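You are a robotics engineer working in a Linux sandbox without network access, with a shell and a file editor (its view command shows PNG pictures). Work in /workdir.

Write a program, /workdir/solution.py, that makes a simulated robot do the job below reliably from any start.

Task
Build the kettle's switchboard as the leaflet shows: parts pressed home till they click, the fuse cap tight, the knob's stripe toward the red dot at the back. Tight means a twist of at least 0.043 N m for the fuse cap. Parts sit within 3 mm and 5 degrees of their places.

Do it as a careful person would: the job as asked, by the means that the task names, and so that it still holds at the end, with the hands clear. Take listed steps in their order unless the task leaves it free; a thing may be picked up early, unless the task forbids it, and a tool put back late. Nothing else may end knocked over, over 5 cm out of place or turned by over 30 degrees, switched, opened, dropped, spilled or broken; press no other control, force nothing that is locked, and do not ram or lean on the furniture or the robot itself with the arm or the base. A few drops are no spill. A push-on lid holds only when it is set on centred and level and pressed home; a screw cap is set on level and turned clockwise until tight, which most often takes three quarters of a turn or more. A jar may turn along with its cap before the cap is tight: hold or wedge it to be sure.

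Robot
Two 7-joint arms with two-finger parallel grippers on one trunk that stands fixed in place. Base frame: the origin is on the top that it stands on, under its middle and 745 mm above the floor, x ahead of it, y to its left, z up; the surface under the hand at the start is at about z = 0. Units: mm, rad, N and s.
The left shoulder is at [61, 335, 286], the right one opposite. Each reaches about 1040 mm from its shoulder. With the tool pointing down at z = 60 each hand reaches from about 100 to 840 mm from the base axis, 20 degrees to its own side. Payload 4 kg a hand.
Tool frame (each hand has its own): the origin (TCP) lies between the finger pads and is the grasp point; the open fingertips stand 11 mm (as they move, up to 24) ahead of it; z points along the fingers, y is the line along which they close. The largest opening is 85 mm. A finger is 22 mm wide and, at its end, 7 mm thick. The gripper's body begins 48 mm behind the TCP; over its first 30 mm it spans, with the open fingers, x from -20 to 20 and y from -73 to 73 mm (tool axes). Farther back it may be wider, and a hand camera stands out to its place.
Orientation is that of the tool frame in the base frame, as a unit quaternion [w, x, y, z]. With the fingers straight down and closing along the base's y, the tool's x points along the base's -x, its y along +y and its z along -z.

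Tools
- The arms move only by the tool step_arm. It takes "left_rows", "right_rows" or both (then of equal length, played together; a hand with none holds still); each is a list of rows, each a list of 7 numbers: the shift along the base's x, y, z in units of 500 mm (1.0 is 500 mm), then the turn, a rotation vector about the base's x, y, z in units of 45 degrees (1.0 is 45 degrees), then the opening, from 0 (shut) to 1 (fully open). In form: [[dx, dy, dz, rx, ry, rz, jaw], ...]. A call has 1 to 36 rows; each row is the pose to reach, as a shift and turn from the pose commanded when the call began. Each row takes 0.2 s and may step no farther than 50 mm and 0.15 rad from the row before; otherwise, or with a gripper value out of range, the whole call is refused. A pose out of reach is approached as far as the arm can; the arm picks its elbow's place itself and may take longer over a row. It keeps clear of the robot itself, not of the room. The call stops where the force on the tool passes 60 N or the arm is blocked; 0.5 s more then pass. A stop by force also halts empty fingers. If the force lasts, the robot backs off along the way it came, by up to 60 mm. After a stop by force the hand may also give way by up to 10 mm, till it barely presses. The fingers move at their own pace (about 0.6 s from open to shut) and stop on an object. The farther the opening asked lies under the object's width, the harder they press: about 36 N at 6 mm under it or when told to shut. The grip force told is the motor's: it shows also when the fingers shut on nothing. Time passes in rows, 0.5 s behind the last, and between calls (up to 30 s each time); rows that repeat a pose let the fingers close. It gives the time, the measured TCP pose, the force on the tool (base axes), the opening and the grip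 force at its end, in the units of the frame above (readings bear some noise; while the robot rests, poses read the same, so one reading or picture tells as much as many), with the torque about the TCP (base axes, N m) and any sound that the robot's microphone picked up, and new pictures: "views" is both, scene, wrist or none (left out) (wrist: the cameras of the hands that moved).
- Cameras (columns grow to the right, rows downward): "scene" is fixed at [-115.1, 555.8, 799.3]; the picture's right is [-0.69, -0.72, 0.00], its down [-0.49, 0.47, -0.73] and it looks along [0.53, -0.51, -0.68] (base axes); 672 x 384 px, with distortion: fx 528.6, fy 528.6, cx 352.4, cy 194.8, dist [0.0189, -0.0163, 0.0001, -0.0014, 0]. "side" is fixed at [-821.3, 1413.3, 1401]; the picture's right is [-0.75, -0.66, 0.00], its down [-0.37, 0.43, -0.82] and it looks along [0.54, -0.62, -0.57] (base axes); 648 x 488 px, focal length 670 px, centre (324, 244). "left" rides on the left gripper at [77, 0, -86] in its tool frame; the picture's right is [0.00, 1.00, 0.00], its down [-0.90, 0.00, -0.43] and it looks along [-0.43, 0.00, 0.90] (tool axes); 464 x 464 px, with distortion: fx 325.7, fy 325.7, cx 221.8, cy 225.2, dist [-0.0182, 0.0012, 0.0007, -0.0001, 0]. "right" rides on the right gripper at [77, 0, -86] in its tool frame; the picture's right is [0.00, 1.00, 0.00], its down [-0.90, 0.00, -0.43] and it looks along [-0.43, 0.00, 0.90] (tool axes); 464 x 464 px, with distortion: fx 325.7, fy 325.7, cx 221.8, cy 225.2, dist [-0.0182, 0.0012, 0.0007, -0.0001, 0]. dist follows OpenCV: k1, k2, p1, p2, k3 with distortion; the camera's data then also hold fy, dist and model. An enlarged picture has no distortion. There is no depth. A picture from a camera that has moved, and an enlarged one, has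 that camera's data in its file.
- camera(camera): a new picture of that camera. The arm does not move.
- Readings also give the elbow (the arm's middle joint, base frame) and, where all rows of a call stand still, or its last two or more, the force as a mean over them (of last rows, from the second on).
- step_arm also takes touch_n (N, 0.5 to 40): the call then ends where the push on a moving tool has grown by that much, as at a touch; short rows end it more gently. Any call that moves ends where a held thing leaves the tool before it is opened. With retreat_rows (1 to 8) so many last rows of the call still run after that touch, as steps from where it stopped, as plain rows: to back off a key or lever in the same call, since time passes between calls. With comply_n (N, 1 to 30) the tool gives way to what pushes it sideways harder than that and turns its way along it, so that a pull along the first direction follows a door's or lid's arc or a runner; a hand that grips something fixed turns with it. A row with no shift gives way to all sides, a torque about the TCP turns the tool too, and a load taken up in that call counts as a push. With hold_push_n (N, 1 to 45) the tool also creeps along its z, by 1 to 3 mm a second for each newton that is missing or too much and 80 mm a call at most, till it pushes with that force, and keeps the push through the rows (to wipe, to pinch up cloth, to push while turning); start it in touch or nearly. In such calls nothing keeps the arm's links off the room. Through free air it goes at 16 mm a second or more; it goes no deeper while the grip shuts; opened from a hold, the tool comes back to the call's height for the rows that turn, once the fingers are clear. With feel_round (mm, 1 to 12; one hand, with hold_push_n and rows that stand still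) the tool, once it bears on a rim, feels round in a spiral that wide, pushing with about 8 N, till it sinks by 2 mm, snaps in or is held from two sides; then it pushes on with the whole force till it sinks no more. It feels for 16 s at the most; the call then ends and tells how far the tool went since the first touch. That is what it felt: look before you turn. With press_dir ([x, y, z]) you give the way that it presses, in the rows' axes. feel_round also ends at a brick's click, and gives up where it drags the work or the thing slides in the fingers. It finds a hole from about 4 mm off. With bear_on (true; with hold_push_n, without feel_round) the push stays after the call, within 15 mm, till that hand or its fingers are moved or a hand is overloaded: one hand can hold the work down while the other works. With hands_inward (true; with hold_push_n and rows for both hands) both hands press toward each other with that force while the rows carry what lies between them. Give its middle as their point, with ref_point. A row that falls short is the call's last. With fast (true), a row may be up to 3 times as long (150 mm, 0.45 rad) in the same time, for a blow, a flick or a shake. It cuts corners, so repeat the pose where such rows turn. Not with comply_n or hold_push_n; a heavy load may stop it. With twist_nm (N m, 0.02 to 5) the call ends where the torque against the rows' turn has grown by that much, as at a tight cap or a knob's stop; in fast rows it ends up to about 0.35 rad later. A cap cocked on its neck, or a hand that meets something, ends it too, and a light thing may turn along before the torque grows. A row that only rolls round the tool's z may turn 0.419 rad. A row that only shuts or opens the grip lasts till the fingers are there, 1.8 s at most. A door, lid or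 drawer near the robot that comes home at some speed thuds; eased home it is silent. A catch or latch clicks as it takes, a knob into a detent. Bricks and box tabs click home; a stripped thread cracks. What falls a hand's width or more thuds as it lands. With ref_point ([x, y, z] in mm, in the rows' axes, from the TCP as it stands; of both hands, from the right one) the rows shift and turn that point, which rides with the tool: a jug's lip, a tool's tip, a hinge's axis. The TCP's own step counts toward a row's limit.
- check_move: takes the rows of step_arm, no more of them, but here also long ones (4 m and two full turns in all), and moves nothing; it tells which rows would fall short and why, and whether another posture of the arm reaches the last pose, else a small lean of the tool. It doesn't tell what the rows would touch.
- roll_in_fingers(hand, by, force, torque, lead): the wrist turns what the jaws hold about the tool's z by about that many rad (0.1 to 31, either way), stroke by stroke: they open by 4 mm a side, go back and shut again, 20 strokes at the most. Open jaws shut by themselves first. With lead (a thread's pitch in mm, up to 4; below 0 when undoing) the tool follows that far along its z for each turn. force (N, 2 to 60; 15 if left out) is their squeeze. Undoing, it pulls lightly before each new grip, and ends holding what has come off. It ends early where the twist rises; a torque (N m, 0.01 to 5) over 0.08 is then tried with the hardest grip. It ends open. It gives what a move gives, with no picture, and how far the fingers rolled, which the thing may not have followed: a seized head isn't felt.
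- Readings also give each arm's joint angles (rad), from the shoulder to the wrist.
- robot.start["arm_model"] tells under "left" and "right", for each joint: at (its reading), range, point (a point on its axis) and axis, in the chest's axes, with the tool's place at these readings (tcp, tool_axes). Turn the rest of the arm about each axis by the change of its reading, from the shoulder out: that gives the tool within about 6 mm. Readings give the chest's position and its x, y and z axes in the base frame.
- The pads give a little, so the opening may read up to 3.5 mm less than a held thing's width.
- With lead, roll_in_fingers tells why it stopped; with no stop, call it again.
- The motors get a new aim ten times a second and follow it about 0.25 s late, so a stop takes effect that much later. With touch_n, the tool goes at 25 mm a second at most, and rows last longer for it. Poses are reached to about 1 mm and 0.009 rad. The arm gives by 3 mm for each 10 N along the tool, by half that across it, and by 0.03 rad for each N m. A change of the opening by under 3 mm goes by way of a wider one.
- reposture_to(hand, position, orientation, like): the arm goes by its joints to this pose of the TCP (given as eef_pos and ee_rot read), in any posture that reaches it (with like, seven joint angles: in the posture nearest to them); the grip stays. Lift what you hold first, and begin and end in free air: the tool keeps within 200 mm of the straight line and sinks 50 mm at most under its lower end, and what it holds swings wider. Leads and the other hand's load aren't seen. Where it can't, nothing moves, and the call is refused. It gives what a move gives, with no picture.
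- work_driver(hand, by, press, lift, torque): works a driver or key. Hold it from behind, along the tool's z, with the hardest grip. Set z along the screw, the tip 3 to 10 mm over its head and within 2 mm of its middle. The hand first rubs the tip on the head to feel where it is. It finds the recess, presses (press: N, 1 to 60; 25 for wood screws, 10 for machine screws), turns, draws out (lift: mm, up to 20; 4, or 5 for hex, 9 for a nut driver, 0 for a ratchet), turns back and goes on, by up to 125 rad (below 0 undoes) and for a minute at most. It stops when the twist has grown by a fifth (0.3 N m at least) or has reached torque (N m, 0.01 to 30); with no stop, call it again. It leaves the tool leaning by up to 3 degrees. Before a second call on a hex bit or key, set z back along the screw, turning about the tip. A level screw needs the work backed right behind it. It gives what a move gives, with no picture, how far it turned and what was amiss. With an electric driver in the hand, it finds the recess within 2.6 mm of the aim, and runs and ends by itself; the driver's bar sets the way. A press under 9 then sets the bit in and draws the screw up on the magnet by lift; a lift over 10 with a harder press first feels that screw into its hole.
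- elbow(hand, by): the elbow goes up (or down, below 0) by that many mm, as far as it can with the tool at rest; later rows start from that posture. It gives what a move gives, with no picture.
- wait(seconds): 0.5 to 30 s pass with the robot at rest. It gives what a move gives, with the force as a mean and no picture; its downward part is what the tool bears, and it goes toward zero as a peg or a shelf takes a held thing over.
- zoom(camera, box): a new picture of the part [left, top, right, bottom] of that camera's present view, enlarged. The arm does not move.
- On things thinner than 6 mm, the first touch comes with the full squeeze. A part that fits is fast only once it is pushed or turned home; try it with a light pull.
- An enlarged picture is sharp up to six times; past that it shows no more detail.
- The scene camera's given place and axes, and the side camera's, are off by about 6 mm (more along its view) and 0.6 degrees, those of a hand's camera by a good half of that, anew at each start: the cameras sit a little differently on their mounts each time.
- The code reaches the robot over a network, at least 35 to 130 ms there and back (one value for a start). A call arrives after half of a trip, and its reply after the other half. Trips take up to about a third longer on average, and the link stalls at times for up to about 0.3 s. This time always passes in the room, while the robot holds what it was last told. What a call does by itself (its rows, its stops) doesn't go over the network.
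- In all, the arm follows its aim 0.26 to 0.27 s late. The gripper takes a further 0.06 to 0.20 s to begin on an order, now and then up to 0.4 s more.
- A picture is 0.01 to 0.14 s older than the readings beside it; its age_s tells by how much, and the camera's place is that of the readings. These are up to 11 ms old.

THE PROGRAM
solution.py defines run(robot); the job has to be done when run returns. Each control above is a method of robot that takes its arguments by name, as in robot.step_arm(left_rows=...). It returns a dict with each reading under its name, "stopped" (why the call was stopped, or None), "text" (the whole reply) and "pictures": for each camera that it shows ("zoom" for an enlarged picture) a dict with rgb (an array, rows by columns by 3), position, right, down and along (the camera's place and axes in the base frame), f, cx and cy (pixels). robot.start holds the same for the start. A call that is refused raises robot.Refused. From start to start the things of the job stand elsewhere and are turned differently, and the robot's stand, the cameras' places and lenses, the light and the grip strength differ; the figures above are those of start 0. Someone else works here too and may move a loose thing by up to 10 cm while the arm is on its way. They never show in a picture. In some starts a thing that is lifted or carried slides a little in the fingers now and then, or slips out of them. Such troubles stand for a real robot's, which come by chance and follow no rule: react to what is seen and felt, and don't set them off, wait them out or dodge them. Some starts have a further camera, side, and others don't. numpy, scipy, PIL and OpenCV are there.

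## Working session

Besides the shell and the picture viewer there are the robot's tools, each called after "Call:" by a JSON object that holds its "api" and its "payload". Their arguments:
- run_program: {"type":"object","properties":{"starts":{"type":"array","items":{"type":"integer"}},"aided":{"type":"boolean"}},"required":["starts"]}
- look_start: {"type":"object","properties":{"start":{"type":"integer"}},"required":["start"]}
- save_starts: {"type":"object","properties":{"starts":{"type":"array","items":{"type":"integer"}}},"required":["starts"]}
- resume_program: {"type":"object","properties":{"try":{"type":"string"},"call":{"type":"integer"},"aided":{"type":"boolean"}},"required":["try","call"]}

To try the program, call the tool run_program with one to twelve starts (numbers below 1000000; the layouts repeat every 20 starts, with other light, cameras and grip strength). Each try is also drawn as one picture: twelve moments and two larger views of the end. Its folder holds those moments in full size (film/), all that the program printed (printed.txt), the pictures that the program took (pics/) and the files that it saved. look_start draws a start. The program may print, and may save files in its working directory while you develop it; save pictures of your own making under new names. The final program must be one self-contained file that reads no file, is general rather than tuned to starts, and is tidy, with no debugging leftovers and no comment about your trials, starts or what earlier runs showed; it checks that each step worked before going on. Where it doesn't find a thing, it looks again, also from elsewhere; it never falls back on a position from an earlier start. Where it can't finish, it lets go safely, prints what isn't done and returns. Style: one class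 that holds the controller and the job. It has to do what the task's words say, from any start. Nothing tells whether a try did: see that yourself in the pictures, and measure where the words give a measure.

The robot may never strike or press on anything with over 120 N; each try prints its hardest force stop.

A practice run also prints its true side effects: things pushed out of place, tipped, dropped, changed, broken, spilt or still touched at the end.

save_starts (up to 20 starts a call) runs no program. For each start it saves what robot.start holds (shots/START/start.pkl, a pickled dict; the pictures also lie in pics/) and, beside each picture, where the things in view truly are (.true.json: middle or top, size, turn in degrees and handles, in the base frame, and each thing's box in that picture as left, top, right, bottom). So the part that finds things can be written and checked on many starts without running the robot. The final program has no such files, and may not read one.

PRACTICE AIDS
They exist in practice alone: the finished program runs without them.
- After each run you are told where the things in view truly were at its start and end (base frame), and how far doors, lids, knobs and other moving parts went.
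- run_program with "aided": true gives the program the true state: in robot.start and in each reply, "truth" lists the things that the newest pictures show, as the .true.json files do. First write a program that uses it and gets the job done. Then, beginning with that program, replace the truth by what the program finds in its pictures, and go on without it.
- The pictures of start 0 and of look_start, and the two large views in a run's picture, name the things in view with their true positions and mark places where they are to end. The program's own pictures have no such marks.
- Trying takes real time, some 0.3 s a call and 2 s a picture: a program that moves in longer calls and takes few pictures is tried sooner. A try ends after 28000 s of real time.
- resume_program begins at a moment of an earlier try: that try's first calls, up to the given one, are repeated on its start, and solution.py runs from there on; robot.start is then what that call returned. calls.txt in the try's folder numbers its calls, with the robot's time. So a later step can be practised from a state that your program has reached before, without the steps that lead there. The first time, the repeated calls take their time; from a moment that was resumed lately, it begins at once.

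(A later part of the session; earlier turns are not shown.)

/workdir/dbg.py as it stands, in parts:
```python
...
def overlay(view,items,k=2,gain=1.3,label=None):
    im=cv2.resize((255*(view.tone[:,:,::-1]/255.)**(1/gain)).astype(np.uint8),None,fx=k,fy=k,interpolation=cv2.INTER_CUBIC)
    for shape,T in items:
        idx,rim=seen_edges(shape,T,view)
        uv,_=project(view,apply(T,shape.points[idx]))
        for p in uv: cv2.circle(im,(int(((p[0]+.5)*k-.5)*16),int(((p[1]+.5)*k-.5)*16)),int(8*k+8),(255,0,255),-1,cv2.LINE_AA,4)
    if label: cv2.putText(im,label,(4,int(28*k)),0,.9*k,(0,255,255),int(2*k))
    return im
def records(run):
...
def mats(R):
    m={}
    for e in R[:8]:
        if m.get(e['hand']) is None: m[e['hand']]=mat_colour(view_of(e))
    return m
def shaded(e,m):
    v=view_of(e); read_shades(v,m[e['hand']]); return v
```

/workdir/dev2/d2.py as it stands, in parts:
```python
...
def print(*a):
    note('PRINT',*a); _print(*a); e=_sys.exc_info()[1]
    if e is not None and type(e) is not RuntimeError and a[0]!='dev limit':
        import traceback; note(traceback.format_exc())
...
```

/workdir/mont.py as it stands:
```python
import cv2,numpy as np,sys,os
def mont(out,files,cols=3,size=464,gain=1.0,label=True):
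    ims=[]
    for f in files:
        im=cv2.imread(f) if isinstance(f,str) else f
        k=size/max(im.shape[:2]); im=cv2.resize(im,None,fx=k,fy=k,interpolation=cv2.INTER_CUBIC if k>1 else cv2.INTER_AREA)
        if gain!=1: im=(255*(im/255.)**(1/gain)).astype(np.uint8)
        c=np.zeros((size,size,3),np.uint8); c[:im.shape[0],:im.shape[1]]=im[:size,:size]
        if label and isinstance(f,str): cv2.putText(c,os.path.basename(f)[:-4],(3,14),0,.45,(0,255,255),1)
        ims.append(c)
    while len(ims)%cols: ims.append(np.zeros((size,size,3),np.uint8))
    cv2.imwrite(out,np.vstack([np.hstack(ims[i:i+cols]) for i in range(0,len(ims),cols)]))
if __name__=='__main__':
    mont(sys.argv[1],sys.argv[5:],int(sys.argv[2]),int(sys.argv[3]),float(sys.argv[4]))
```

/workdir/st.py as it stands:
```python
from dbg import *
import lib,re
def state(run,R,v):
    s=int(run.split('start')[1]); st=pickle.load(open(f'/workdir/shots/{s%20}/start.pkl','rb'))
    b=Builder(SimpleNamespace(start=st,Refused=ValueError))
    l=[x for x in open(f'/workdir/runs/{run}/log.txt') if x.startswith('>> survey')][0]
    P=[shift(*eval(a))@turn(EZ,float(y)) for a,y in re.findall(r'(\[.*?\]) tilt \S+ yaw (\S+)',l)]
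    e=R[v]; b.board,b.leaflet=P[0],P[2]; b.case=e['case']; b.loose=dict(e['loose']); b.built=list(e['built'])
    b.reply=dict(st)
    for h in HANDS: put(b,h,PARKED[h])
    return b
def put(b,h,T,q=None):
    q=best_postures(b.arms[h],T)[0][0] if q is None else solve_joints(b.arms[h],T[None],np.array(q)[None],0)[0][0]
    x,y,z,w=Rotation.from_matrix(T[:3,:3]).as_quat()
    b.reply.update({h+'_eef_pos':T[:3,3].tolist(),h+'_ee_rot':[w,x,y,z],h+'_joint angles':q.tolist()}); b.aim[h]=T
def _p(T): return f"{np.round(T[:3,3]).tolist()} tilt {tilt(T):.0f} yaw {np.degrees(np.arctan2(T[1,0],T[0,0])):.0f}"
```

```bash
cd /workdir && sh lg.sh 041_start9 1 400 170 | grep -n -i -E "white|DROP|Trouble" | head -60; cat py.sh lg.sh sm.sh; cat dev2/log.py
```

```text
1:#1 t=1.4 left 1 _dropping<survey  p=[406.4,214.1,329.8] F=[-0.6,0.6,0.4] w=85.3  e=[-0.3,-0.3,-0.2]
2:#2 t=2.1 right 1 _dropping<survey  p=[372.2,-53.6,330.8] F=[-0.2,0.6,-0.4] w=85.3  e=[0.0,0.2,0.8]
3:#3 t=6.8 left 20 _dropping<steer  p=[305.4,497.2,321.5] F=[-0.1,0.4,0.2] w=85.3  e=[0.2,-0.3,0.2]
4:#4 t=8.0 left 3 _dropping<steer  p=[289.8,541.1,319.2] F=[0.3,-0.3,-0.2] w=85.3  e=[-0.2,1.1,-0.8]
5:#5 t=12.8 right 20 _dropping<steer  p=[300.7,-478.2,320.5] F=[0.5,0.0,0.4] w=85.3  e=[-0.0,-1.6,-0.8]
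6:#6 t=14.1 right 3 _dropping<steer  p=[290.7,-541.8,318.6] F=[0.5,0.1,0.8] w=85.3  e=[0.7,-1.8,-1.4]
8:#7 t=15.2 left 2 _dropping<steer  p=[290.8,540.0,380.5] F=[-0.2,1.1,-0.3] w=85.3  e=[0.9,-0.3,0.5]
10:#9 t=22.0 left 2 _dropping<steer  p=[397.2,121.7,321.9] F=[0.4,0.4,-0.6] w=85.3  e=[0.6,1.7,2.4]
11:#11 t=25.5 left 10 _dropping<steer  p=[292.2,539.7,322.4] F=[-0.5,-0.9,-0.5] w=85.3  e=[2.2,-0.3,2.4]
12:#12 t=28.0 right 9 _dropping<steer  p=[398.0,-157.8,318.5] F=[-0.5,-0.3,0.5] w=85.3  e=[1.4,2.2,-1.0]
13:#14 t=31.1 cpu=2.3 right 1 _dropping<steer  p=[397.4,-159.5,318.6] F=[0.1,-0.4,0.2] w=85.3  e=[0.8,0.5,-0.9]
14:#16 t=32.8 right 4 _dropping<steer  p=[313.4,-109.5,203.9] F=[-0.1,-0.8,0.2] w=85.3  e=[-0.2,-0.6,-0.1]
15:#18 t=35.9 right 12 _dropping<steer  p=[330.9,-105.2,183.2] F=[0.1,-0.3,-0.1] w=85.3  e=[0.3,0.7,-0.8]
16:#20 t=39.1 right 12 _dropping<steer  p=[289.8,-540.6,320.8] F=[0.4,0.1,-0.7] w=85.3  e=[-0.2,-0.6,0.8]
17:#21 t=42.5 left 10 _dropping<steer  p=[396.4,121.9,321.4] F=[-0.7,-0.4,0.3] w=85.3  e=[-0.2,1.9,1.9]
18:#23 t=45.2 left 6 _dropping<steer  p=[315.2,-109.3,203.9] F=[-0.1,-0.4,-0.4] w=85.3  e=[1.6,-0.4,-0.1]
19:#25 t=48.4 left 12 _dropping<steer  p=[330.8,-112.1,184.4] F=[-0.1,0.1,0.0] w=85.3  e=[0.2,-0.2,0.4]
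21:#27 t=55.0 cpu=2.8 left 12 _dropping<steer  p=[396.7,382.0,318.2] F=[-0.1,0.3,-0.7] w=85.3  e=[0.1,2.0,-1.3]
23:#34 t=58.4 left 6 _dropping<steer  p=[397.0,121.4,319.4] F=[0.2,0.2,0.1] w=85.3  e=[0.4,1.4,-0.1]
24:#41 t=61.2 left 4 _dropping<steer  p=[225.8,120.2,344.4] F=[-0.1,0.1,-0.3] w=85.3  e=[2.8,0.2,0.4]
25:#49 t=63.7 left 6 _dropping<steer  p=[222.5,382.1,343.6] F=[0.4,-0.3,-0.4] w=85.3  e=[-0.5,2.1,-0.4]
26:#54 t=66.3 left 4 _dropping<steer  p=[289.4,541.4,321.1] F=[-0.4,0.5,0.3] w=85.3  e=[-0.6,1.4,1.1]
27:#55 t=67.9 right 4 _dropping<steer  p=[394.8,-419.7,317.2] F=[1.5,-0.3,-0.1] w=85.3  e=[-1.8,0.3,-2.3]
31:#69 t=76.2 right 4 _dropping<steer  p=[221.7,-160.8,343.7] F=[0.2,-0.3,0.6] w=85.3  e=[-1.3,-0.8,-0.3]
32:#75 t=78.9 right 8 _dropping<steer  p=[222.9,-420.2,341.5] F=[-0.1,-0.3,-0.1] w=85.3  e=[-0.1,-0.2,-2.5]
35:#82 t=113.3 cpu=31.3 right 15 _dropping<steer  p=[432.4,151.5,97.2] F=[0.3,-0.5,0.6] w=39.7  e=[-0.6,-1.4,1.2]
37:#84 t=114.8 right 2 _dropping<pick  p=[433.7,152.6,77.8] F=[0.9,-0.5,0.3] w=39.7  e=[0.7,-0.1,-0.2]
38:#85 t=117.8 right 12 _dropping<feel_way T6 p=[433.7,152.7,50.8] F=[0.5,0.9,0.5] w=39.7  e=[0.7,0.0,-0.2]
39:#86 t=119.0 right 1 _dropping<grip  p=[433.3,153.2,51.1] F=[-0.6,0.8,0.6] w=22.3  e=[0.1,0.5,0.1]
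40:#87 t=120.3 right 4 _dropping<pick  p=[433.6,153.6,82.4] F=[0.6,-0.1,-1.1] w=22.3  e=[0.4,0.9,1.4]
41:#88 t=122.8 right 5 _dropping<steer  p=[331.4,-9.0,141.7] F=[0.3,-0.8,-0.2] w=22.3  e=[1.3,0.3,-1.4]
44:#90 t=124.8 right 1 _dropping<insert  p=[330.6,-9.2,137.8] F=[0.9,0.0,-1.2] w=22.3  e=[0.2,-0.1,-2.3]
45:#91 t=127.0 right 8 _dropping<feel_way T6 p=[329.6,-9.3,105.1] F=[-0.2,0.2,-0.8] w=22.3  e=[-0.8,-0.2,-0.0]
48:#94 t=128.4 right 1 _dropping<insert  p=[330.4,-9.6,104.1] F=[-0.1,0.4,-1.3] w=22.3  e=[0.0,-0.3,0.5]
49:#95 t=130.8 right 9 _dropping<feel_way T5 p=[330.0,-9.3,92.0] F=[0.3,0.2,1.3] w=22.3  e=[-0.4,-0.0,0.9]
50:#96 t=131.9 right 1 _dropping<grip  p=[329.8,-9.4,91.1] F=[-0.2,0.2,-0.2] w=28.8  e=[-0.5,-0.1,-0.2]
51:#97 t=133.3 right 4 _dropping<back_off  p=[330.0,-9.7,137.6] F=[-0.1,-0.1,0.3] w=28.8  e=[-0.1,-0.2,1.3]
52:#98 t=136.5 right 12 _dropping<steer  p=[329.0,-9.6,138.0] F=[-0.4,-1.4,-0.1] w=21.7  e=[-0.9,-0.2,-0.0]
53:#99 t=137.7 right 3 _dropping<stand_over  p=[329.8,-9.3,112.9] F=[0.3,-0.2,-0.4] w=21.7  e=[-0.1,0.1,-0.1]
54:#100 t=141.1 right 14 _dropping<feel_way T25 p=[329.9,-9.0,93.9] F=[-1.4,-2.4,16.0] w=21.9 heard: snap e=[0.0,0.4,7.5]
55:#101 t=142.4 right 4 _dropping<push  p=[329.8,-10.3,113.4] F=[-0.4,-0.1,-0.4] w=21.4  e=[-0.1,-0.9,0.4]
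56:#102 t=143.4 right 2 _dropping<advance  p=[330.0,-9.6,128.3] F=[-0.3,0.4,0.7] w=21.4  e=[0.2,0.0,0.2]
62:#105 t=149.6 cpu=1.4 right 20 _dropping<steer  p=[447.9,-342.9,169.5] F=[0.2,-0.3,-0.6] w=57.8  e=[1.7,-0.4,-0.5]
63:#106 t=152.2 right 10 _dropping<steer  p=[495.4,-482.2,86.0] F=[-0.3,0.4,-0.2] w=57.8  e=[0.3,0.5,-1.4]
65:#108 t=153.6 right 2 _dropping<pick  p=[499.1,-477.9,69.6] F=[-0.1,-0.1,-0.6] w=57.8  e=[0.5,0.6,-0.4]
66:#109 t=156.5 right 12 _dropping<feel_way T6 p=[501.5,-472.2,44.0] F=[-0.6,-0.4,-0.6] w=57.8  e=[-1.0,0.5,0.1]
67:#110 t=158.1 right 1 _dropping<grip  p=[501.6,-472.7,44.4] F=[0.5,-0.2,0.4] w=40.0  e=[-0.6,-0.1,0.5]
68:#111 t=159.4 right 4 _dropping<pick  p=[502.1,-472.8,74.7] F=[-0.2,0.3,1.0] w=40.0  e=[-0.1,-0.2,0.8]
69:#112 t=163.3 right 15 _dropping<steer  p=[331.4,-36.8,145.0] F=[0.1,0.1,-1.0] w=40.0  e=[1.4,0.6,-0.4]
72:#114 t=164.6 right 1 _dropping<insert  p=[331.2,-37.8,145.6] F=[-0.2,-0.5,0.0] w=40.0  e=[1.3,-0.5,-0.6]
73:#115 t=166.8 right 8 _dropping<feel_way T6 p=[329.6,-37.7,110.9] F=[0.5,-0.5,0.3] w=40.0  e=[-0.3,-0.4,-0.3]
76:#118 t=168.2 right 1 _dropping<insert  p=[330.8,-37.0,110.1] F=[-0.3,-0.3,-0.5] w=40.0  e=[0.7,0.1,0.4]
77:#119 t=170.6 right 9 _dropping<feel_way T5 p=[329.8,-35.8,98.8] F=[0.1,2.9,3.6] w=40.0  e=[-0.3,1.3,1.6]
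78:#120 t=171.6 right 2 _dropping<insert  p=[329.6,-35.8,98.4] F=[0.0,2.9,3.8] w=40.0  e=[-0.5,1.3,2.8]
79:#121 t=173.2 right 1 _dropping<grip  p=[329.6,-35.8,98.2] F=[0.3,0.3,0.4] w=46.8  e=[-0.5,1.3,2.6]
80:#122 t=174.3 right 3 _dropping<stand_over  p=[329.6,-37.5,114.4] F=[0.1,0.1,-0.6] w=46.8  e=[-0.5,-0.4,-0.6]
81:#123 t=175.5 right 3 _dropping<stand_over  p=[329.5,-30.5,114.2] F=[-1.0,-0.1,-1.0] w=21.7  e=[-0.5,0.9,-0.8]
82:#124 t=178.9 right 14 _dropping<feel_way T25 p=[330.4,-31.9,95.6] F=[-0.7,-3.5,17.3] w=21.7 heard: snap e=[0.4,-0.5,7.2]
83:#125 t=180.3 right 4 _dropping<push  p=[330.7,-30.7,115.7] F=[0.1,-0.1,0.0] w=21.8  e=[0.7,0.7,0.7]
84:#126 t=181.3 right 2 _dropping<advance  p=[330.3,-31.3,129.7] F=[0.1,-0.2,0.8] w=21.8  e=[0.2,-0.0,-0.5]
cd /workdir; python3 -c "import sys; sys.argv=sys.argv[1:]; sys.path.insert(0,'/workdir'); exec(compile(open(sys.argv[0]).read(),sys.argv[0],'exec'))" "$@"
# usage: lg.sh run from to
sed -e 's/ q=\[[^]]*\]//' -e 's/ M=\[[^]]*\]//' -e 's/cpu=0\.[0-9] //' -e "s/{'touch_n': \([0-9.]*\)}/T\1/" -e 's/move_exactly/mx/' -e 's/step //' -e 's/, /,/g' runs/$1/log.txt | grep -v 'zoom' | awk -v a=$2 -v b=$3 '/^#/{n=substr($1,2)+0} n>=a&&n<=b' | cut -c1-${4:-220}
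# usage: sm.sh run part-regex : summary lines while fitting matching parts
awk -v pat="$2" 'BEGIN{n=split("fuse holder,pilot lamp,red switch,three-pin socket,white switch,two-pin socket,timer unit,cover frame,fuse,fuse cap,timer knob,night light,end",P,",");k=1} /^#/{c=$1} {if (P[k] ~ pat && /^>>|PRINT|REFUSED|Error|File/) print c,$0} /fit ====/{k++}' runs/$1/log.txt | grep -v "sight_case True" | uniq | sed -e 's/, /,/g' -e 's/>> //' | cut -c1-${3:-170}

import time as _time, pickle as _pickle, sys as _sys
_f=open('log.txt','w'); _t0=_time.time(); _nv=[0]; _vfs=[open('views00.pkl','wb')]
def note(*a):
    _f.write(' '.join(map(str,a))+'\n'); _f.flush()
np.set_printoptions(precision=2,suppress=True,linewidth=200)
_order=Builder.order
def _logged(self,control,**a):
    c0=_time.process_time(); cpu=c0-getattr(self,'_cpu',c0)
    f=_sys._getframe(1); names=[]
    while f and len(names)<6: names.append(f.f_code.co_name); f=f.f_back
    who='<'.join([n for n in names if n not in('follow','move','<genexpr>','<module>','run')][:2])
    try: ok=_order(self,control,**a)
    except Exception as e:
        note('REFUSED',control,who,str(e)[:300]); raise
    r=self.reply; self._n=getattr(self,'_n',0)+1
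    h=a.get('hand') or a.get('camera') or ('left' if 'left_rows' in a else 'right')
    extra={k:v for k,v in a.items() if k not in('left_rows','right_rows','hand','camera','position','orientation','like')}
    rows=len(a.get(h+'_rows',[]))
    txt=' | '.join(l for l in r['text'].split('\n') if l and not l.startswith(('left_','right_','chest','time_s','head pan')) and 'joints allow' not in l) if control!='zoom' else ''
    if control=='zoom': note(f"#{self._n} t={r['time_s']} cpu={cpu:.1f} zoom {h} v{_nv[0]} {who}")
    else: note(f"#{self._n} t={r['time_s']} cpu={cpu:.1f} {control[:4]} {h} {rows} {who} {extra or ''} p={r[h+'_eef_pos']} F={r[h+'_force']} M={r[h+'_torque']} w={r[h+'_width']} q={np.round(r[h+'_joint angles'],1).tolist()} {txt[:260]}")
    self._cpu=_time.process_time()
    return ok
def _depth():
    n=0; f=_sys._getframe()
    while f: n+=1; f=f.f_back
    return n-1
Builder.order=_logged
_look=Builder.look
class _Tap:
    def __init__(self,robot): self._r=robot; self.last=None
    def __getattr__(self,n): return getattr(self._r,n)
    def zoom(self,**a):
        self.last=self._r.zoom(**a); return self.last
_init=Builder.__init__
def _init2(self,robot): _init(self,_Tap(robot))
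Builder.__init__=_init2
def _looked(self,hand,point=None,size=None,pixels=None):
    c0=_time.process_time(); cpu=c0-getattr(self,'_cpu',c0)
    v=_look(self,hand,point,size,pixels); self._n=getattr(self,'_n',0)+1
    p=dict(self.robot.last['pictures']['zoom']); self.truth=self.robot.last.get('truth')
    note(f"#{self._n} cpu={cpu:.1f} zoom {hand} v{_nv[0]} {_sys._getframe(1).f_code.co_name} {point if point is None else np.round(point)} {size}"); self._cpu=_time.process_time()
    if _vfs[-1].tell()>30e6: _vfs[-1].close(); _vfs.append(open(f'views{len(_vfs):02d}.pkl','wb'))
    _vf=_vfs[-1]
    _nv[0]+=1; _pickle.dump(dict(pic=p,pixels=pixels,board=self.board,leaflet=self.leaflet,joints=self.joints(hand),sure=self.held and self.held.sure,hand=hand,tcp=self.measured(hand)[:3,3],mount=self.mount[hand],truth=self.truth,point=point,size=size,who=_sys._getframe(1).f_code.co_name,
        depth=np.minimum(v.robot_depth,6e4).astype(np.uint16)[::2,::2].copy(),width=self.width(hand),time=self.reply['time_s'],n=self._n,case=self.case,loose=dict(self.loose),built=list(self.built),held=self.held and (self.held.part.name,self.held.T)),_vf); _vf.flush()
    return v
Builder.look=_looked
def dump():
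    import resource
    note('real',round(_time.time()-_t0),'rss',resource.getrusage(0).ru_maxrss//1024)
```

```bash
cd /workdir && cat dbg.py; cat ed.py
```

```text
import sys,pickle,glob,time
src=''.join(open(f).read()+'\n\n' for f in sorted(glob.glob('/workdir/src/[a-x]*.py')))+''.join(open(f).read() for f in sorted(glob.glob('/workdir/src/y*.py')))
open('/workdir/lib.py','w').write(src)
sys.path.insert(0,'/workdir')
from lib import *
from mont import mont
np.set_printoptions(precision=3,suppress=True,linewidth=170)
def overlay(view,items,k=2,gain=1.3,label=None):
    im=cv2.resize((255*(view.tone[:,:,::-1]/255.)**(1/gain)).astype(np.uint8),None,fx=k,fy=k,interpolation=cv2.INTER_CUBIC)
    for shape,T in items:
        idx,rim=seen_edges(shape,T,view)
        uv,_=project(view,apply(T,shape.points[idx]))
        for p in uv: cv2.circle(im,(int(((p[0]+.5)*k-.5)*16),int(((p[1]+.5)*k-.5)*16)),int(8*k+8),(255,0,255),-1,cv2.LINE_AA,4)
    if label: cv2.putText(im,label,(4,int(28*k)),0,.9*k,(0,255,255),int(2*k))
    return im
def records(run):
    out=[]
    for name in sorted(glob.glob(f'/workdir/runs/{run}/views*.pkl')):
        with open(name,'rb') as f:
            while True:
                try: x=pickle.load(f)
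                except (EOFError,pickle.UnpicklingError): break
                out+=x if isinstance(x,list) else [x]
    return out
def view_of(e,mount=None,pixels=None):
    v=make_view(e['pic'],e['hand'],e['tcp'],e['mount'] if mount is None else mount[e['hand']],pixels or e.get('pixels'))
    v.robot_depth=cv2.resize(e['depth'],tuple(v.size.tolist()),interpolation=cv2.INTER_NEAREST).astype(np.float32); v.e=e
    return v
def truths(R):
    d={}
    for e in R:
        for t in e['truth'] or []: d.setdefault(t['name'],t)
    return d
DATA=[22,24,27,28,30,31,32,33,34,35,37,39]
def mats(R):
    m={}
    for e in R[:8]:
        if m.get(e['hand']) is None: m[e['hand']]=mat_colour(view_of(e))
    return m
def shaded(e,m):
    v=view_of(e); read_shades(v,m[e['hand']]); return v
def sub(f,a,b,n=1):
    f='/workdir/src/'+f if not f.startswith(('src','/','dev')) else f
    s=open(f).read(); assert s.count(a)>=1,(f,a); assert n==0 or s.count(a)==n,(f,a,s.count(a)); open(f,'w').write(s.replace(a,b))
def method(f,name,new):
    """replace a def (method or function) by new text"""
    import re
    f='/workdir/src/'+f; s=open(f).read()
    m=re.search(r'^( *)def '+name+r'\(',s,re.M); ind=m.group(1)
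    e=re.search(r'\n\n+(?= {0,%d}[^ \n])'%len(ind),s[m.end():])
    end=m.end()+e.start() if e else len(s.rstrip('\n'))
    new=new.strip('\n')
    if not new: open(f,'w').write(s[:m.start()]+s[end:].lstrip('\n')); return
    open(f,'w').write(s[:m.start()]+new+s[end:])
```

```bash
cd /workdir && sh sm.sh 041_start9 'white' 200 | head -50; cat > /tmp/g1.py <<'E'
from st import *
from st import _p
run='041_start9'; R=records(run); m=mats(R)
ims=[]
for i,e in enumerate(R):
    if 180<=e['n']<=230:
        t=[t for t in e['truth'] if t['name']=='white switch']
        print(i,e['n'],e['who'],e['size'],t and (t[0].get('tilt'),t[0].get('yaw')))
        if e['who'] in('check_places','look_at_part','inspect') and len(ims)<4:
            v=shaded(e,m); ims.append(cv2.resize(overlay(v,[],1),(450,450)))
cv2.imwrite('/tmp/o.png',np.hstack(ims))
E
sh py.sh /tmp/g1.py
```

```text
#175 plan white switch right cost 0.65 w 40 spare 18 grasp [-7.0,0.0,40.53] r[0.0,0.0,180.0] slant 0 seat [330.0,-122.1,49.0] tilt 0.0 yaw 90.0
#179 look_at_part white switch sup 0.75 col 0.75 [163.5,115.0,9.0] tilt 0.0 yaw 163.8 moved [0.8 0. ]
#184 DROP white switch [329.7,-123.5,101.0] tilt 0.2 yaw 90.0
#187 PRINT Trouble with the white switch: it has left the fingers.
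#187 find_way right swings 1 [330.0,-128.4,142.1] tilt 179.5 yaw 90.4 -> [396.6,-160.0,319.5] tilt 155.0 yaw -0.0
#191 fit_in_place white switch sup 0.42 col 0.86 [-0.9,2.0,8.0] tilt 0.0 yaw -3.7
#193 search white switch cover frame [205.0,-110.0,19.0] tilt 0.0 yaw -89.9; fuse [385.0,200.1,9.0] tilt 0.0 yaw -90.3; two-pin socket [302.2,276.8,5.0] tilt 12.6 yaw 48.6; timer unit [288.9,-460.1,9.
#205 PRINT Trouble with the white switch: it does not go home.
#210 fit_in_place white switch sup 0.41 col 0.86 [-0.8,2.0,8.0] tilt 0.0 yaw -3.9
#212 search white switch cover frame [205.0,-110.0,19.0] tilt 0.0 yaw -89.9; fuse [385.0,200.1,9.0] tilt 0.0 yaw -90.3; two-pin socket [302.2,276.8,5.0] tilt 12.6 yaw 48.6; timer unit [288.9,-460.1,9.
#224 PRINT Trouble with the white switch: it does not go home.
#229 fit_in_place white switch sup 0.41 col 0.87 [-1.2,2.1,8.0] tilt 0.0 yaw -3.8
#231 search white switch cover frame [205.0,-110.0,19.0] tilt 0.0 yaw -89.9; fuse [385.0,200.1,9.0] tilt 0.0 yaw -90.3; two-pin socket [302.2,276.8,5.0] tilt 12.6 yaw 48.6; timer unit [288.9,-460.1,9.
#243 PRINT Trouble with the white switch: it does not go home.
#248 fit_in_place white switch sup 0.42 col 0.86 [-1.1,2.4,8.0] tilt 0.0 yaw -3.9
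#250 search white switch cover frame [205.0,-110.0,19.0] tilt 0.0 yaw -89.9; fuse [385.0,200.1,9.0] tilt 0.0 yaw -90.3; two-pin socket [302.2,276.8,5.0] tilt 12.6 yaw 48.6; timer unit [288.9,-460.1,9.
#262 PRINT Trouble with the white switch: it does not go home.
#267 fit_in_place white switch sup 0.42 col 0.87 [-0.9,2.0,8.0] tilt 0.0 yaw -4.0
#269 search white switch cover frame [205.0,-110.0,19.0] tilt 0.0 yaw -89.9; fuse [385.0,200.1,9.0] tilt 0.0 yaw -90.3; two-pin socket [302.2,276.8,5.0] tilt 12.6 yaw 48.6; timer unit [288.9,-460.1,9.
#281 PRINT Trouble with the white switch: it does not go home.
#286 fit_in_place white switch sup 0.40 col 0.87 [-1.4,2.1,8.0] tilt 0.0 yaw -4.2
#288 search white switch cover frame [205.0,-110.0,19.0] tilt 0.0 yaw -89.9; fuse [385.0,200.1,9.0] tilt 0.0 yaw -90.3; two-pin socket [302.2,276.8,5.0] tilt 12.6 yaw 48.6; timer unit [288.9,-460.1,9.
#300 PRINT Trouble with the white switch: it does not go home.
#305 fit_in_place white switch sup 0.42 col 0.87 [-1.0,2.4,8.0] tilt 0.0 yaw -3.8
#308 search white switch cover frame [205.0,-110.0,19.0] tilt 0.0 yaw -89.9; fuse [385.0,200.1,9.0] tilt 0.0 yaw -90.3; two-pin socket [302.2,276.8,5.0] tilt 12.6 yaw 48.6; timer unit [288.9,-460.1,9.
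#320 PRINT Trouble with the white switch: it does not go home.
#325 fit_in_place white switch sup 0.41 col 0.87 [-1.1,2.6,8.0] tilt 0.0 yaw -4.1
#327 search white switch cover frame [205.0,-110.0,19.0] tilt 0.0 yaw -89.9; fuse [385.0,200.1,9.0] tilt 0.0 yaw -90.3; two-pin socket [302.2,276.8,5.0] tilt 12.6 yaw 48.6; timer unit [288.9,-460.1,9.
#339 PRINT Trouble with the white switch: it does not go home.
#344 fit_in_place white switch sup 0.41 col 0.88 [-1.5,2.8,8.0] tilt 0.0 yaw -4.0
#346 search white switch cover frame [205.0,-110.0,19.0] tilt 0.0 yaw -89.9; fuse [385.0,200.1,9.0] tilt 0.0 yaw -90.3; two-pin socket [302.2,276.8,5.0] tilt 12.6 yaw 48.6; timer unit [288.9,-460.1,9.
#358 PRINT Trouble with the white switch: it does not go home.
#363 fit_in_place white switch sup 0.42 col 0.86 [-1.5,2.9,8.0] tilt 0.0 yaw -4.0
#365 search white switch cover frame [205.0,-110.0,19.0] tilt 0.0 yaw -89.9; fuse [385.0,200.1,9.0] tilt 0.0 yaw -90.3; two-pin socket [302.2,276.8,5.0] tilt 12.6 yaw 48.6; timer unit [288.9,-460.1,9.
#377 PRINT Trouble with the white switch: it does not go home.
#382 fit_in_place white switch sup 0.41 col 0.87 [-1.6,2.5,8.0] tilt 0.0 yaw -3.8
#384 search white switch cover frame [205.0,-110.0,19.0] tilt 0.0 yaw -89.9; fuse [385.0,200.1,9.0] tilt 0.0 yaw -90.3; two-pin socket [302.2,276.8,5.0] tilt 12.6 yaw 48.6; timer unit [288.9,-460.1,9.
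#396 PRINT Trouble with the white switch: it does not go home.
#397 PRINT dev limit
79 190 scan None (32, 90.0)
80 191 check_places 90 (32, 90.0)
81 193 scan None (32, 90.0)
82 209 scan None (32, 90.0)
83 210 check_places 90 (32, 90.0)
84 212 scan None (32, 90.0)
85 228 scan None (32, 90.0)
86 229 check_places 90 (32, 90.0)
```

View /tmp/o.png

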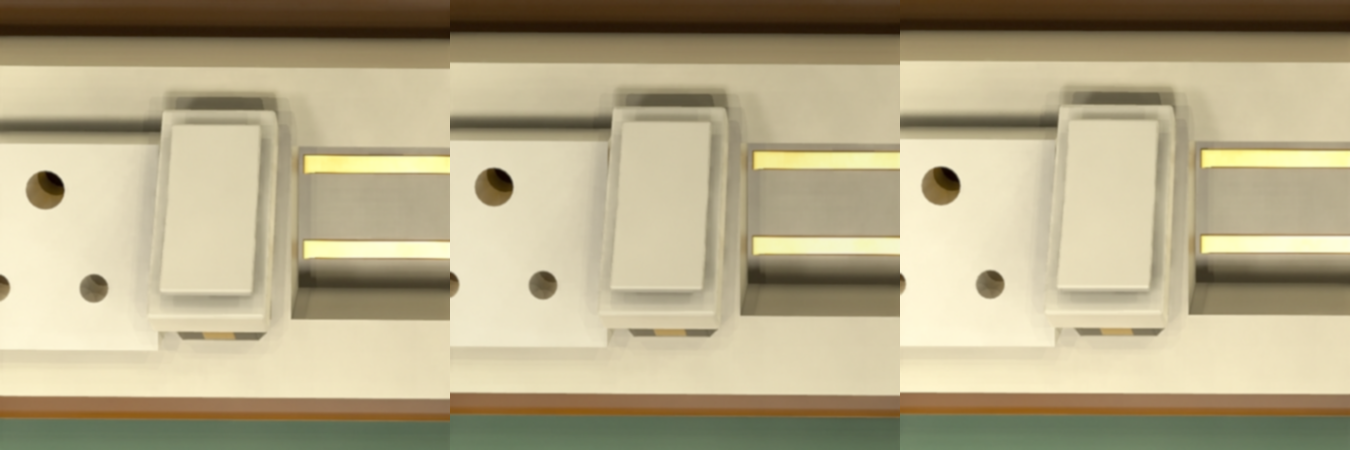

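```bash
cd /workdir && cat src/c1_pictures.py | sed -n 60,191p
```

```text
    return (in_picture(view, pixels, 3) & (depth < view.robot_depth[row, column])
            & ~hidden(points, view.T[:3, 3], screens, 0.0))


def facing_edges(shape, eye):
    """The edge samples that show from the eye (in the shape's axes), and how plain each should be."""
    rays = eye - shape.points
    first, second = (rays * shape.first).sum(1) > 0, (rays * shape.second).sum(1) > 0
    index = np.flatnonzero(np.where(shape.rounded, first ^ second, first | second))
    index = index[~hidden(shape.points[index], eye, shape.planes)]
    return index, np.where((first ^ second)[index] | shape.mark[index], 1.0, 0.4)


def seen_edges(shape, T, view, screens=()):
    index, plain = facing_edges(shape, apply(inverse(T), view.T[:3, 3]))
    keep = in_sight(view, apply(T, shape.points[index]), screens)
    return index[keep], plain[keep]


def match_edges(shape, T, view, index, reach):
    """Look across each predicted edge, up to reach mm, for the likeliest edge in the picture."""
    world = apply(T, shape.points[index])
    pixels, depth = project(view, world)
    along = project(view, world + 0.1 * shape.tangents[index] @ T[:3, :3].T)[0] - pixels
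    scale = view.f / np.median(depth)
    weight = shape.length[index] * np.minimum(1, np.linalg.norm(along, axis=1) / (0.1 * scale))
    along = unit(along)
    across = along[:, ::-1] * (-1, 1)
    span = int(np.ceil(reach * scale)) + 2
    steps = np.arange(-span - 1, span + 2)
    grid = (pixels[:, None, None] + steps[:, None, None] * across[:, None, None]
            + np.array([-1.5, 0, 1.5])[:, None] * along[:, None, None])
    tone = sample(view.tone, grid)
    profile = tone.mean(2)
    slope = np.linalg.norm(profile[:, 2:] - profile[:, :-2], axis=2) / 2
    drift = np.linalg.norm(tone[:, 1:-1, 2] - tone[:, 1:-1, 0], axis=2) / 3
    inner = slope[:, 1:-1]
    peak = (inner >= slope[:, :-2]) & (inner > slope[:, 2:]) & (drift[:, 1:-1] < 0.7 * inner)
    contrast = inner ** 2 * 64 / (profile[:, 2:-2].mean(2) + 6)
    strength = peak * contrast / (contrast + 25)
    best = (strength * np.exp(-0.5 * (steps[2:-2] / (0.6 * span)) ** 2)).argmax(1)
    rows = np.arange(len(best))
    before, at, after = (slope[rows, best + k] for k in range(3))
    offset = steps[2:-2][best] + np.clip(0.5 * (before - after) / np.minimum(before - 2 * at + after, -1e-6), -0.5, 0.5)
    return SimpleNamespace(world=world, pixels=pixels, across=across, offset=offset, depth=depth, scale=scale,
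                           strength=strength[rows, best], weight=weight, index=index)


FREE, RESTING = (0.02,) * 6, (0.15, 0.15, 0.15, 0.02, 0.02, 1.5)
LEVEL, SLIDING = (1e3, 1e3, 0.02, 0.02, 0.02, 1e3), (1e3, 1e3, 1e3, 0.02, 0.02, 1e3)


def fit_pose(shape, T, views, reaches=(3, 2, 1.2, 0.8, 0.5), stiffness=FREE, screens=(), axes=np.eye(3), start=None):
    """Move a shape till its edges lie on those in the views; stiffness holds back its turn and shift in these axes."""
    start = T if start is None else start
    spring = np.kron(np.eye(2), axes) * np.array(stiffness, float) * (20, 20, 20, 1, 1, 1)
    spring = spring @ spring.T
    for reach in reaches:
        middle = apply(T, shape.middle)
        slopes, errors, weights = [], [], []
        for view in views:
            index, plain = seen_edges(shape, T, view, screens)
            if len(index) > 2:
                m = match_edges(shape, T, view, index, reach)
                slant = ((m.pixels - view.centre) * m.across).sum(1) / view.f
                push = np.c_[m.across, -slant] @ view.T[:3, :3].T
                slopes.append(np.c_[np.cross(m.world - middle, push), push])
                errors.append(m.offset * m.depth / view.f)
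                weights.append(m.strength * m.weight * np.sqrt(plain) * min(1, m.scale / 4))
        if not slopes:
            break
        J, error, weight = np.vstack(slopes), np.concatenate(errors), np.concatenate(weights)
        gone = np.r_[rotvec(T[:3, :3] @ start[:3, :3].T), middle - apply(start, shape.middle)]
        step = np.zeros(6)
        for width in (0.6, 0.4, 0.25, 0.2):
            w = weight / (1 + ((error - J @ step) / (width * reach)) ** 2) ** 2
            step = np.linalg.solve(J.T @ (J * w[:, None]) + spring + np.diag((40, 40, 40, 0.1, 0.1, 0.1)),
                                   J.T @ (w * error) - spring @ gone)
        T = about(middle, twist(step)) @ T
    return T


def edge_support(shape, T, views, tolerance=0.35, screens=(), upright=1.0):
    """The share of the predicted edges that the views confirm, and their length; upright weighs the upright ones."""
    found = total = 0.0
    for view in views:
        index, plain = seen_edges(shape, T, view, screens)
        if len(index) > 2:
            m = match_edges(shape, T, view, index, tolerance)
            weight = m.weight * plain * (m.across ** 2 @ (upright, 1))
            found += (weight * m.strength * np.exp(-0.5 * (m.offset / max(tolerance * m.scale, 0.8)) ** 2)).sum()
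            total += weight.sum()
    return found / (total + 1e-6), total


def best_fit(shape, guesses, views, reaches, stiffness=FREE, screens=()):
    """Of the fits from several guesses the one that the views confirm best, and how well."""
    fits = [fit_pose(shape, T, views, reaches[:3], stiffness, screens) for T in guesses]
    T = max(fits, key=lambda T: edge_support(shape, T, views, reaches[2], screens)[0])
    T = fit_pose(shape, T, views, reaches[2:], stiffness, screens)
    return T, edge_support(shape, T, views, reaches[-1], screens)[0]


def around(T, step):
    return [shift(step * i, step * k) @ T for i, k in ((0, 0), (1, 1), (1, -1), (-1, 1), (-1, -1))]


def calibrate(views, mounts, case):
    """The cameras' mounts and the pose of the case that agree with all these views of it."""
    seen = []
    for view in views:
        T, support = best_fit(CASE, around(case, 5), [view], (8, 5, 3, 2, 1.2, 0.8, 0.6), (8, 8, 0.1, 0.02, 0.02, 0.1))
        index, plain = seen_edges(CASE, T, view)
        if support > 0.3 and len(index) > 100:
            seen.append((view, match_edges(CASE, T, view, index, 0.6), np.sqrt(plain)))

    def unpack(p):
        return ({hand: mounts[hand] @ twist(p[6 * i:6 * i + 6] / (100, 100, 100, 1, 1, 1))
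                 for i, hand in enumerate(HANDS)},
                case @ shift(*p[12:14]) @ turn(EZ, p[14]))

    def errors(p):
        new_mounts, new_case = unpack(p)
        parts = [0.02 * p]
        for view, m, plain in seen:
            moved = SimpleNamespace(T=view.tool @ new_mounts[view.hand], f=view.f, centre=view.centre)
            miss = ((project(moved, apply(new_case, CASE.points[m.index]))[0] - m.pixels) * m.across).sum(1) - m.offset
            parts.append(miss / m.scale * plain * np.sqrt(m.strength * m.weight / 3))
        return np.concatenate(parts)

    rough = least_squares(errors, np.zeros(15)).x
    return *unpack(least_squares(errors, rough, loss="soft_l1", f_scale=0.2).x), [view.hand for view, _, _ in seen]
```

```bash
cd /workdir && cat src/y1_control.py
```

```text
# ---------------------------------------------------------------- the controller and the job

class Builder:
    """Drives the two arms and builds the switchboard."""

    def __init__(self, robot):
        self.robot, self.reply = robot, robot.start
        chest = pose(np.array(robot.start["chest axes"]).T, robot.start["chest position"])
        self.arms = {hand: make_arm(robot.start["arm_model"][hand], chest) for hand in HANDS}
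        self.lenses = {hand: robot.start["pictures"][hand] for hand in HANDS}
        self.aim = {hand: self.measured(hand) for hand in HANDS}
        self.opening = dict.fromkeys(HANDS, 85.0)
        self.mount = dict.fromkeys(HANDS, CAMERA_IN_TOOL)
        self.troubles = (RuntimeError, ValueError, cv2.error, robot.Refused)
        self.random = np.random.default_rng(0)
        self.held = None
        self.board = self.case = self.leaflet = None
        self.mat, self.loose, self.last_seen = {}, {}, {}
        self.refuted = {name: [] for name in PARTS}
        self.built, self.sounds, self.failures = [], [], []
        self.parked_spheres = {hand: arm_spheres(arm, best_postures(arm, PARKED[hand])[0][0], PARKED[hand])
                               for hand, arm in self.arms.items()}

    # ------------------------------------------------------------ readings and plain moves

    def order(self, control, **arguments):
        """Call one of the robot's controls; True when it ran to its end."""
        self.reply = self.listen(getattr(self.robot, control)(**arguments))
        return not self.reply["stopped"] and "out of reach" not in self.reply["text"]

    def listen(self, reply):
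        """Note the sounds of catches that take or let go."""
        for line in re.findall(r"heard: (.*)", reply["text"]):
            self.sounds += re.findall(r"snap|click|pop", line)
        return reply

    def measured(self, hand):
        w, x, y, z = self.reply[hand + "_ee_rot"]
        return pose(Rotation.from_quat([x, y, z, w]).as_matrix(), self.reply[hand + "_eef_pos"])

    def joints(self, hand):
        return np.array(self.reply[hand + "_joint angles"], float)

    def width(self, hand):
        return float(self.reply[hand + "_width"])

    def follow(self, hand, path, **options):
        """Play the tool poses as rows; True when they ran to their end."""
        for first in range(0, len(path), 20):
            start, leg = self.aim[hand], path[first:first + 20]
            jaw = self.opening[hand] / 85
            rows = [[*(T[:3, 3] - start[:3, 3]) / 500, *rotvec(T @ inverse(start)) / (np.pi / 4), jaw] for T in leg]
            arrived = self.order("step_arm", **{hand + "_rows": np.array(rows).tolist()}, **options)
            self.aim[hand] = self.reckon(hand, [start, *leg], arrived)
            if not arrived:
                return False
        return True

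    def reckon(self, hand, path, arrived):
        """The pose that the arm now tends to: the rows' end, mended a little by the reading, which scatters."""
        now = self.measured(hand)
        if not arrived:
            on_line = "row's line" in self.reply["text"]
            return min(through(path, stride=0.25), key=lambda T: sum(gap(T, now))) if on_line else now
        if np.linalg.norm(self.reply[hand + "_force"]) > 2.5:
            return path[-1]
        trust = 0.25 if 0.1 < gap(path[-2], path[-1])[0] < 16 else 0.0
        return pose(now[:3, :3], path[-1][:3, 3] + trust * (now - path[-1])[:3, 3])

    def move(self, hand, goal, stride=45.0, rest=0, **options):
        return self.follow(hand, glide(self.aim[hand], goal, stride=stride) + [goal] * rest, **options)

    def grip(self, hand, opening):
        self.opening[hand] = float(np.clip(opening, 0, 85))
        return self.follow(hand, [self.aim[hand]])

    def swing(self, hand, goal, posture):
        x, y, z, w = Rotation.from_matrix(goal[:3, :3]).as_quat().tolist()
        arrived = self.order("reposture_to", hand=hand, position=goal[:3, 3].tolist(), orientation=[w, x, y, z],
                             like=posture.tolist())
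        self.aim[hand] = goal if arrived else self.measured(hand)
        return arrived

    # ------------------------------------------------------------ getting about

    def things(self, but=()):
        """Everything that stands on the table, by name: its shape and pose."""
        things = {name: (PARTS[name].shape, T) for name, T in self.loose.items() if name not in but}
        things.update({name: (PARTS[name].shape, self.case @ PARTS[name].seat) for name in self.built})
        return {**things, "board": (BOARD, self.board), "case": (CASE, self.case), "leaflet": (LEAFLET, self.leaflet)}

    def obstacles(self, but=()):
        if self.board is None:
            return [solid(points) for points in UNSEEN_ROOM]
        return [solid(LEAFLET_ROOM, self.leaflet), *[solid(points, self.board) for points in ROOM],
                *[solid(points, T) for shape, T in self.things(but).values() for points, _ in shape.solids]]

    def bystander(self, hand):
        """The other arm, as it stands."""
        other = other_hand(hand)
        return arm_spheres(self.arms[other], self.joints(other), self.measured(other))

    def trunk_spheres(self):
        return np.vstack([MAST, *map(column_spheres, self.arms.values())])

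    def tool_spheres(self, hand):
        """The hand with what it holds, in the tool's axes."""
        spheres = hand_spheres(max(self.opening[hand], min(self.width(hand), 85)))
        if self.held and self.held.hand == hand:
            points = apply(self.held.T, self.held.part.shape.points[::5])
            spheres = np.vstack([spheres, np.c_[points, np.zeros(len(points))]])
        return spheres

    def room_for_links(self, hand, Q, solids, bystander):
        links = link_spheres(self.arms[hand], Q)
        others = np.vstack([MAST, column_spheres(self.arms[other_hand(hand)]), bystander])
        return np.minimum(clearance(links[:, 2:], solids, others),
                          clearance(links[:, -3:], (), column_spheres(self.arms[hand])))

    def find_way(self, hand, goal, posture, roundabout=False):
        """A clear way to a pose: rows, then swings of the joints where rows would strain the arm, then rows again."""
        start, now, arm = self.aim[hand], self.joints(hand), self.arms[hand]
        solids, bystander = self.obstacles(), self.bystander(hand)
        spheres, others = self.tool_spheres(hand), np.vstack([self.trunk_spheres(), bystander])
        strain, laden = discomfort(arm, np.array([now, posture]))[0].max(), self.held and self.held.hand == hand

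        def room(tools, Q):
            if Q is None:
                return clearance(carried(tools, spheres), solids, others)
            return self.room_for_links(hand, Q, solids, bystander)

        def is_clear(tools, margin, Q=None):
            ends = room([start, goal], None if Q is None else np.array([now, posture]))
            away = np.linalg.norm(np.array(tools)[:, None, :3, 3] - [start[:3, 3], goal[:3, 3]], axis=2)
            return (room(tools, Q) > np.minimum(margin, (ends + 0.15 * np.maximum(0, away - 30)).min(1)) - 1).all()

        def by_rows(A, B, margin):
            routes = [([start, A, B, goal], turns) for turns in ((0, -1, 1) if gap(start, goal)[1] > 70 else (0,))]
            for corners, turns in [*routes, ([start, A, detour(A, B), B, goal], 0)]:
                path = through(corners, turns)
                Q = track(arm, path, now) if is_clear(through(corners, turns, 15), margin) else None
                if (Q is not None and alike(arm, Q[-1], posture) and is_clear(path, margin, Q)
                        and discomfort(arm, Q)[0].max() < strain + 0.4):
                    return path, [], []

        def by_swings(A, B, margin, detours):
            up, down = through([start, A]), through([B, goal])
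            if min(A[2, 3], B[2, 3]) < 125 or not is_clear(up + down, margin):
                return None
            rising, sinking = track(arm, up, now), track(arm, through([goal, B]), posture)
            if rising is None or sinking is None:
                return None
            first, last = rising[-1], sinking[-1]
            if not is_clear([A, B], margin + 6, np.array([first, last])):
                return None
            aside = self.random.normal(size=(detours, 7)) * np.linspace(0.2, 0.9, detours)[:, None]
            middles = np.clip((first + last) / 2 + aside, arm.limits[0] + 0.15, arm.limits[1] - 0.15)
            for corners in [(first, middle, last) for middle in middles] or [(first, last)]:
                legs = list(zip(corners, corners[1:]))
                Q = np.vstack([np.linspace(*leg, 30) for leg in legs])
                if laden and (bend(Q) != bend(first)).any():
                    continue
                tools = forward(arm, Q)[2]
                if is_clear(tools, margin + 11) and is_clear(tools, margin + 6, Q):
                    stops = np.array([stop for leg in legs for stop in short_swings(arm, *leg)])
                    swings = list(zip([*forward(arm, stops)[2][:-1], B], stops))
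                    return up if A[2, 3] > start[2, 3] else [], swings, down if B[2, 3] > goal[2, 3] else []

        def ways(margin):
            levels = [0, *(z for z in (130, 170, 230, 300, 380, 440) if z > min(start[2, 3], goal[2, 3]))]
            starts, goals = (start, drawn_off(arm, start, now)), (goal, drawn_off(arm, goal, posture))
            ends = [(raised(starts[i], level), raised(goals[k], level)) for i, k in ((0, 0), (1, 1), (1, 0))
                    for level in levels]
            for A, B in ends:
                yield by_rows(A, B, margin)
                if not roundabout:
                    yield by_swings(A, B, margin, 0)
            for A, B in ends:
                yield by_swings(A, B, margin, 20)

        if room([goal], posture[None])[0] < 6:
            return None
        return next(filter(None, itertools.chain(ways(14), ways(6))), None)

    def steer(self, hand, path):
        """Play rows in legs, the shorter the nearer the elbow is to anything; stop where it strays toward that."""
        arm, solids = self.arms[hand], self.obstacles()
        while path:
            ahead = track(arm, path, self.joints(hand))
            if ahead is None:
                return False
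            Q = np.vstack([self.joints(hand), ahead])
            links = link_spheres(arm, Q)[:, 2:]
            room = clearance(links, solids)
            links[1:, 5, 3] += ELBOW_DOUBT * np.abs(np.diff(Q, axis=0)).max(1).cumsum()
            count = max(1, np.argmax(np.r_[clearance(links[1:, 5:6], solids), -1] < 0))
            if room.min() < min(room[0] - 1, 0) or not self.follow(hand, path[:count]):
                return False
            path = path[count:]
        return True

    def come_forward(self, hand):
        """Lift the hand and draw it toward the open space before the trunk, as far as its way is clear."""
        start = self.aim[hand]
        ready = pose(start[:3, :3], (340, 170 if hand == "left" else -170, 260))
        path = [start, *through([start, raised(start, 200), ready], stride=25)]
        room = clearance(carried(path, self.tool_spheres(hand)), self.obstacles(),
                         np.vstack([self.trunk_spheres(), self.bystander(hand)]))
        for T in path[1:np.argmax(np.r_[room, -np.inf] < min(room[0], 10) - 1)]:
            if not self.steer(hand, [T]):
                break

    def travel(self, hand, goal, posture=None):
        """Bring the hand to a pose, in the given posture or else in another; True when it got there."""
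        postures = [q for q, _ in best_postures(self.arms[hand], goal)]
        if self.held and self.held.hand == hand:
            postures.sort(key=lambda q: bend(q) != bend(self.joints(hand)))
        postures = ([] if posture is None else [posture]) + postures[:3]
        for attempt, posture in enumerate(postures[:2] + postures):
            if attempt == len(postures[:2]):
                self.come_forward(hand)
            for roundabout in (False, True):
                way = self.find_way(hand, goal, posture, roundabout)
                if way is None:
                    break
                before, swings, after = way
                reply = self.reply
                with contextlib.suppress(self.robot.Refused):
                    if (self.steer(hand, before) and all(self.swing(hand, *to) for to in swings)
                            and self.steer(hand, after)):
                        return True
                if self.reply is not reply and self.reply["stopped"]:
                    return False
        return False

    def is_parked(self, hand):
        return gap(self.aim[hand], PARKED[hand])[0] < 10

    def park(self, hand):
        return self.is_parked(hand) or self.travel(hand, PARKED[hand])

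    def go(self, hand, goal, posture=None):
        """Travel once the other arm is out of the way."""
        self.park(other_hand(hand))
        return self.travel(hand, goal, posture)

    # ------------------------------------------------------------ looking

    def look(self, hand, point=None, size=None, pixels=None):
        """A picture by the hand's camera: all that it sees, or so many mm around a point."""
        lens = self.lenses[hand]
        full = np.array(lens["rgb"].shape[1::-1])
        box = [0, 0, *full]
        if point is not None:
            local = apply(inverse(self.measured(hand) @ self.mount[hand]), point)
            depth = max(local[2], 30)
            half = np.clip(size / 2 * lens["f"] / depth, full.min() / 12 + 1, full.min() / 2)
            middle = np.clip((lens["cx"], lens["cy"]) + lens["f"] * local[:2] / depth, half, full - half)
            box = [*np.round(middle - half), *np.minimum(np.round(middle - half) + round(2 * half), full)]
        picture = self.listen(self.robot.zoom(camera=hand, box=[int(side) for side in box]))["pictures"]["zoom"]
        view = make_view(picture, hand, self.measured(hand)[:3, 3], self.mount[hand], pixels)
        fingers = hand_spheres(min(self.width(hand), 85))
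        mask_robot(view, np.vstack([carried(view.tool, fingers[fingers[:, 2] > -95]), self.trunk_spheres(),
                                    self.bystander(hand)]), -0.6 if self.held else 2.5)
        if self.mat.get(hand) is not None:
            read_shades(view, self.mat[hand])
        return view
```

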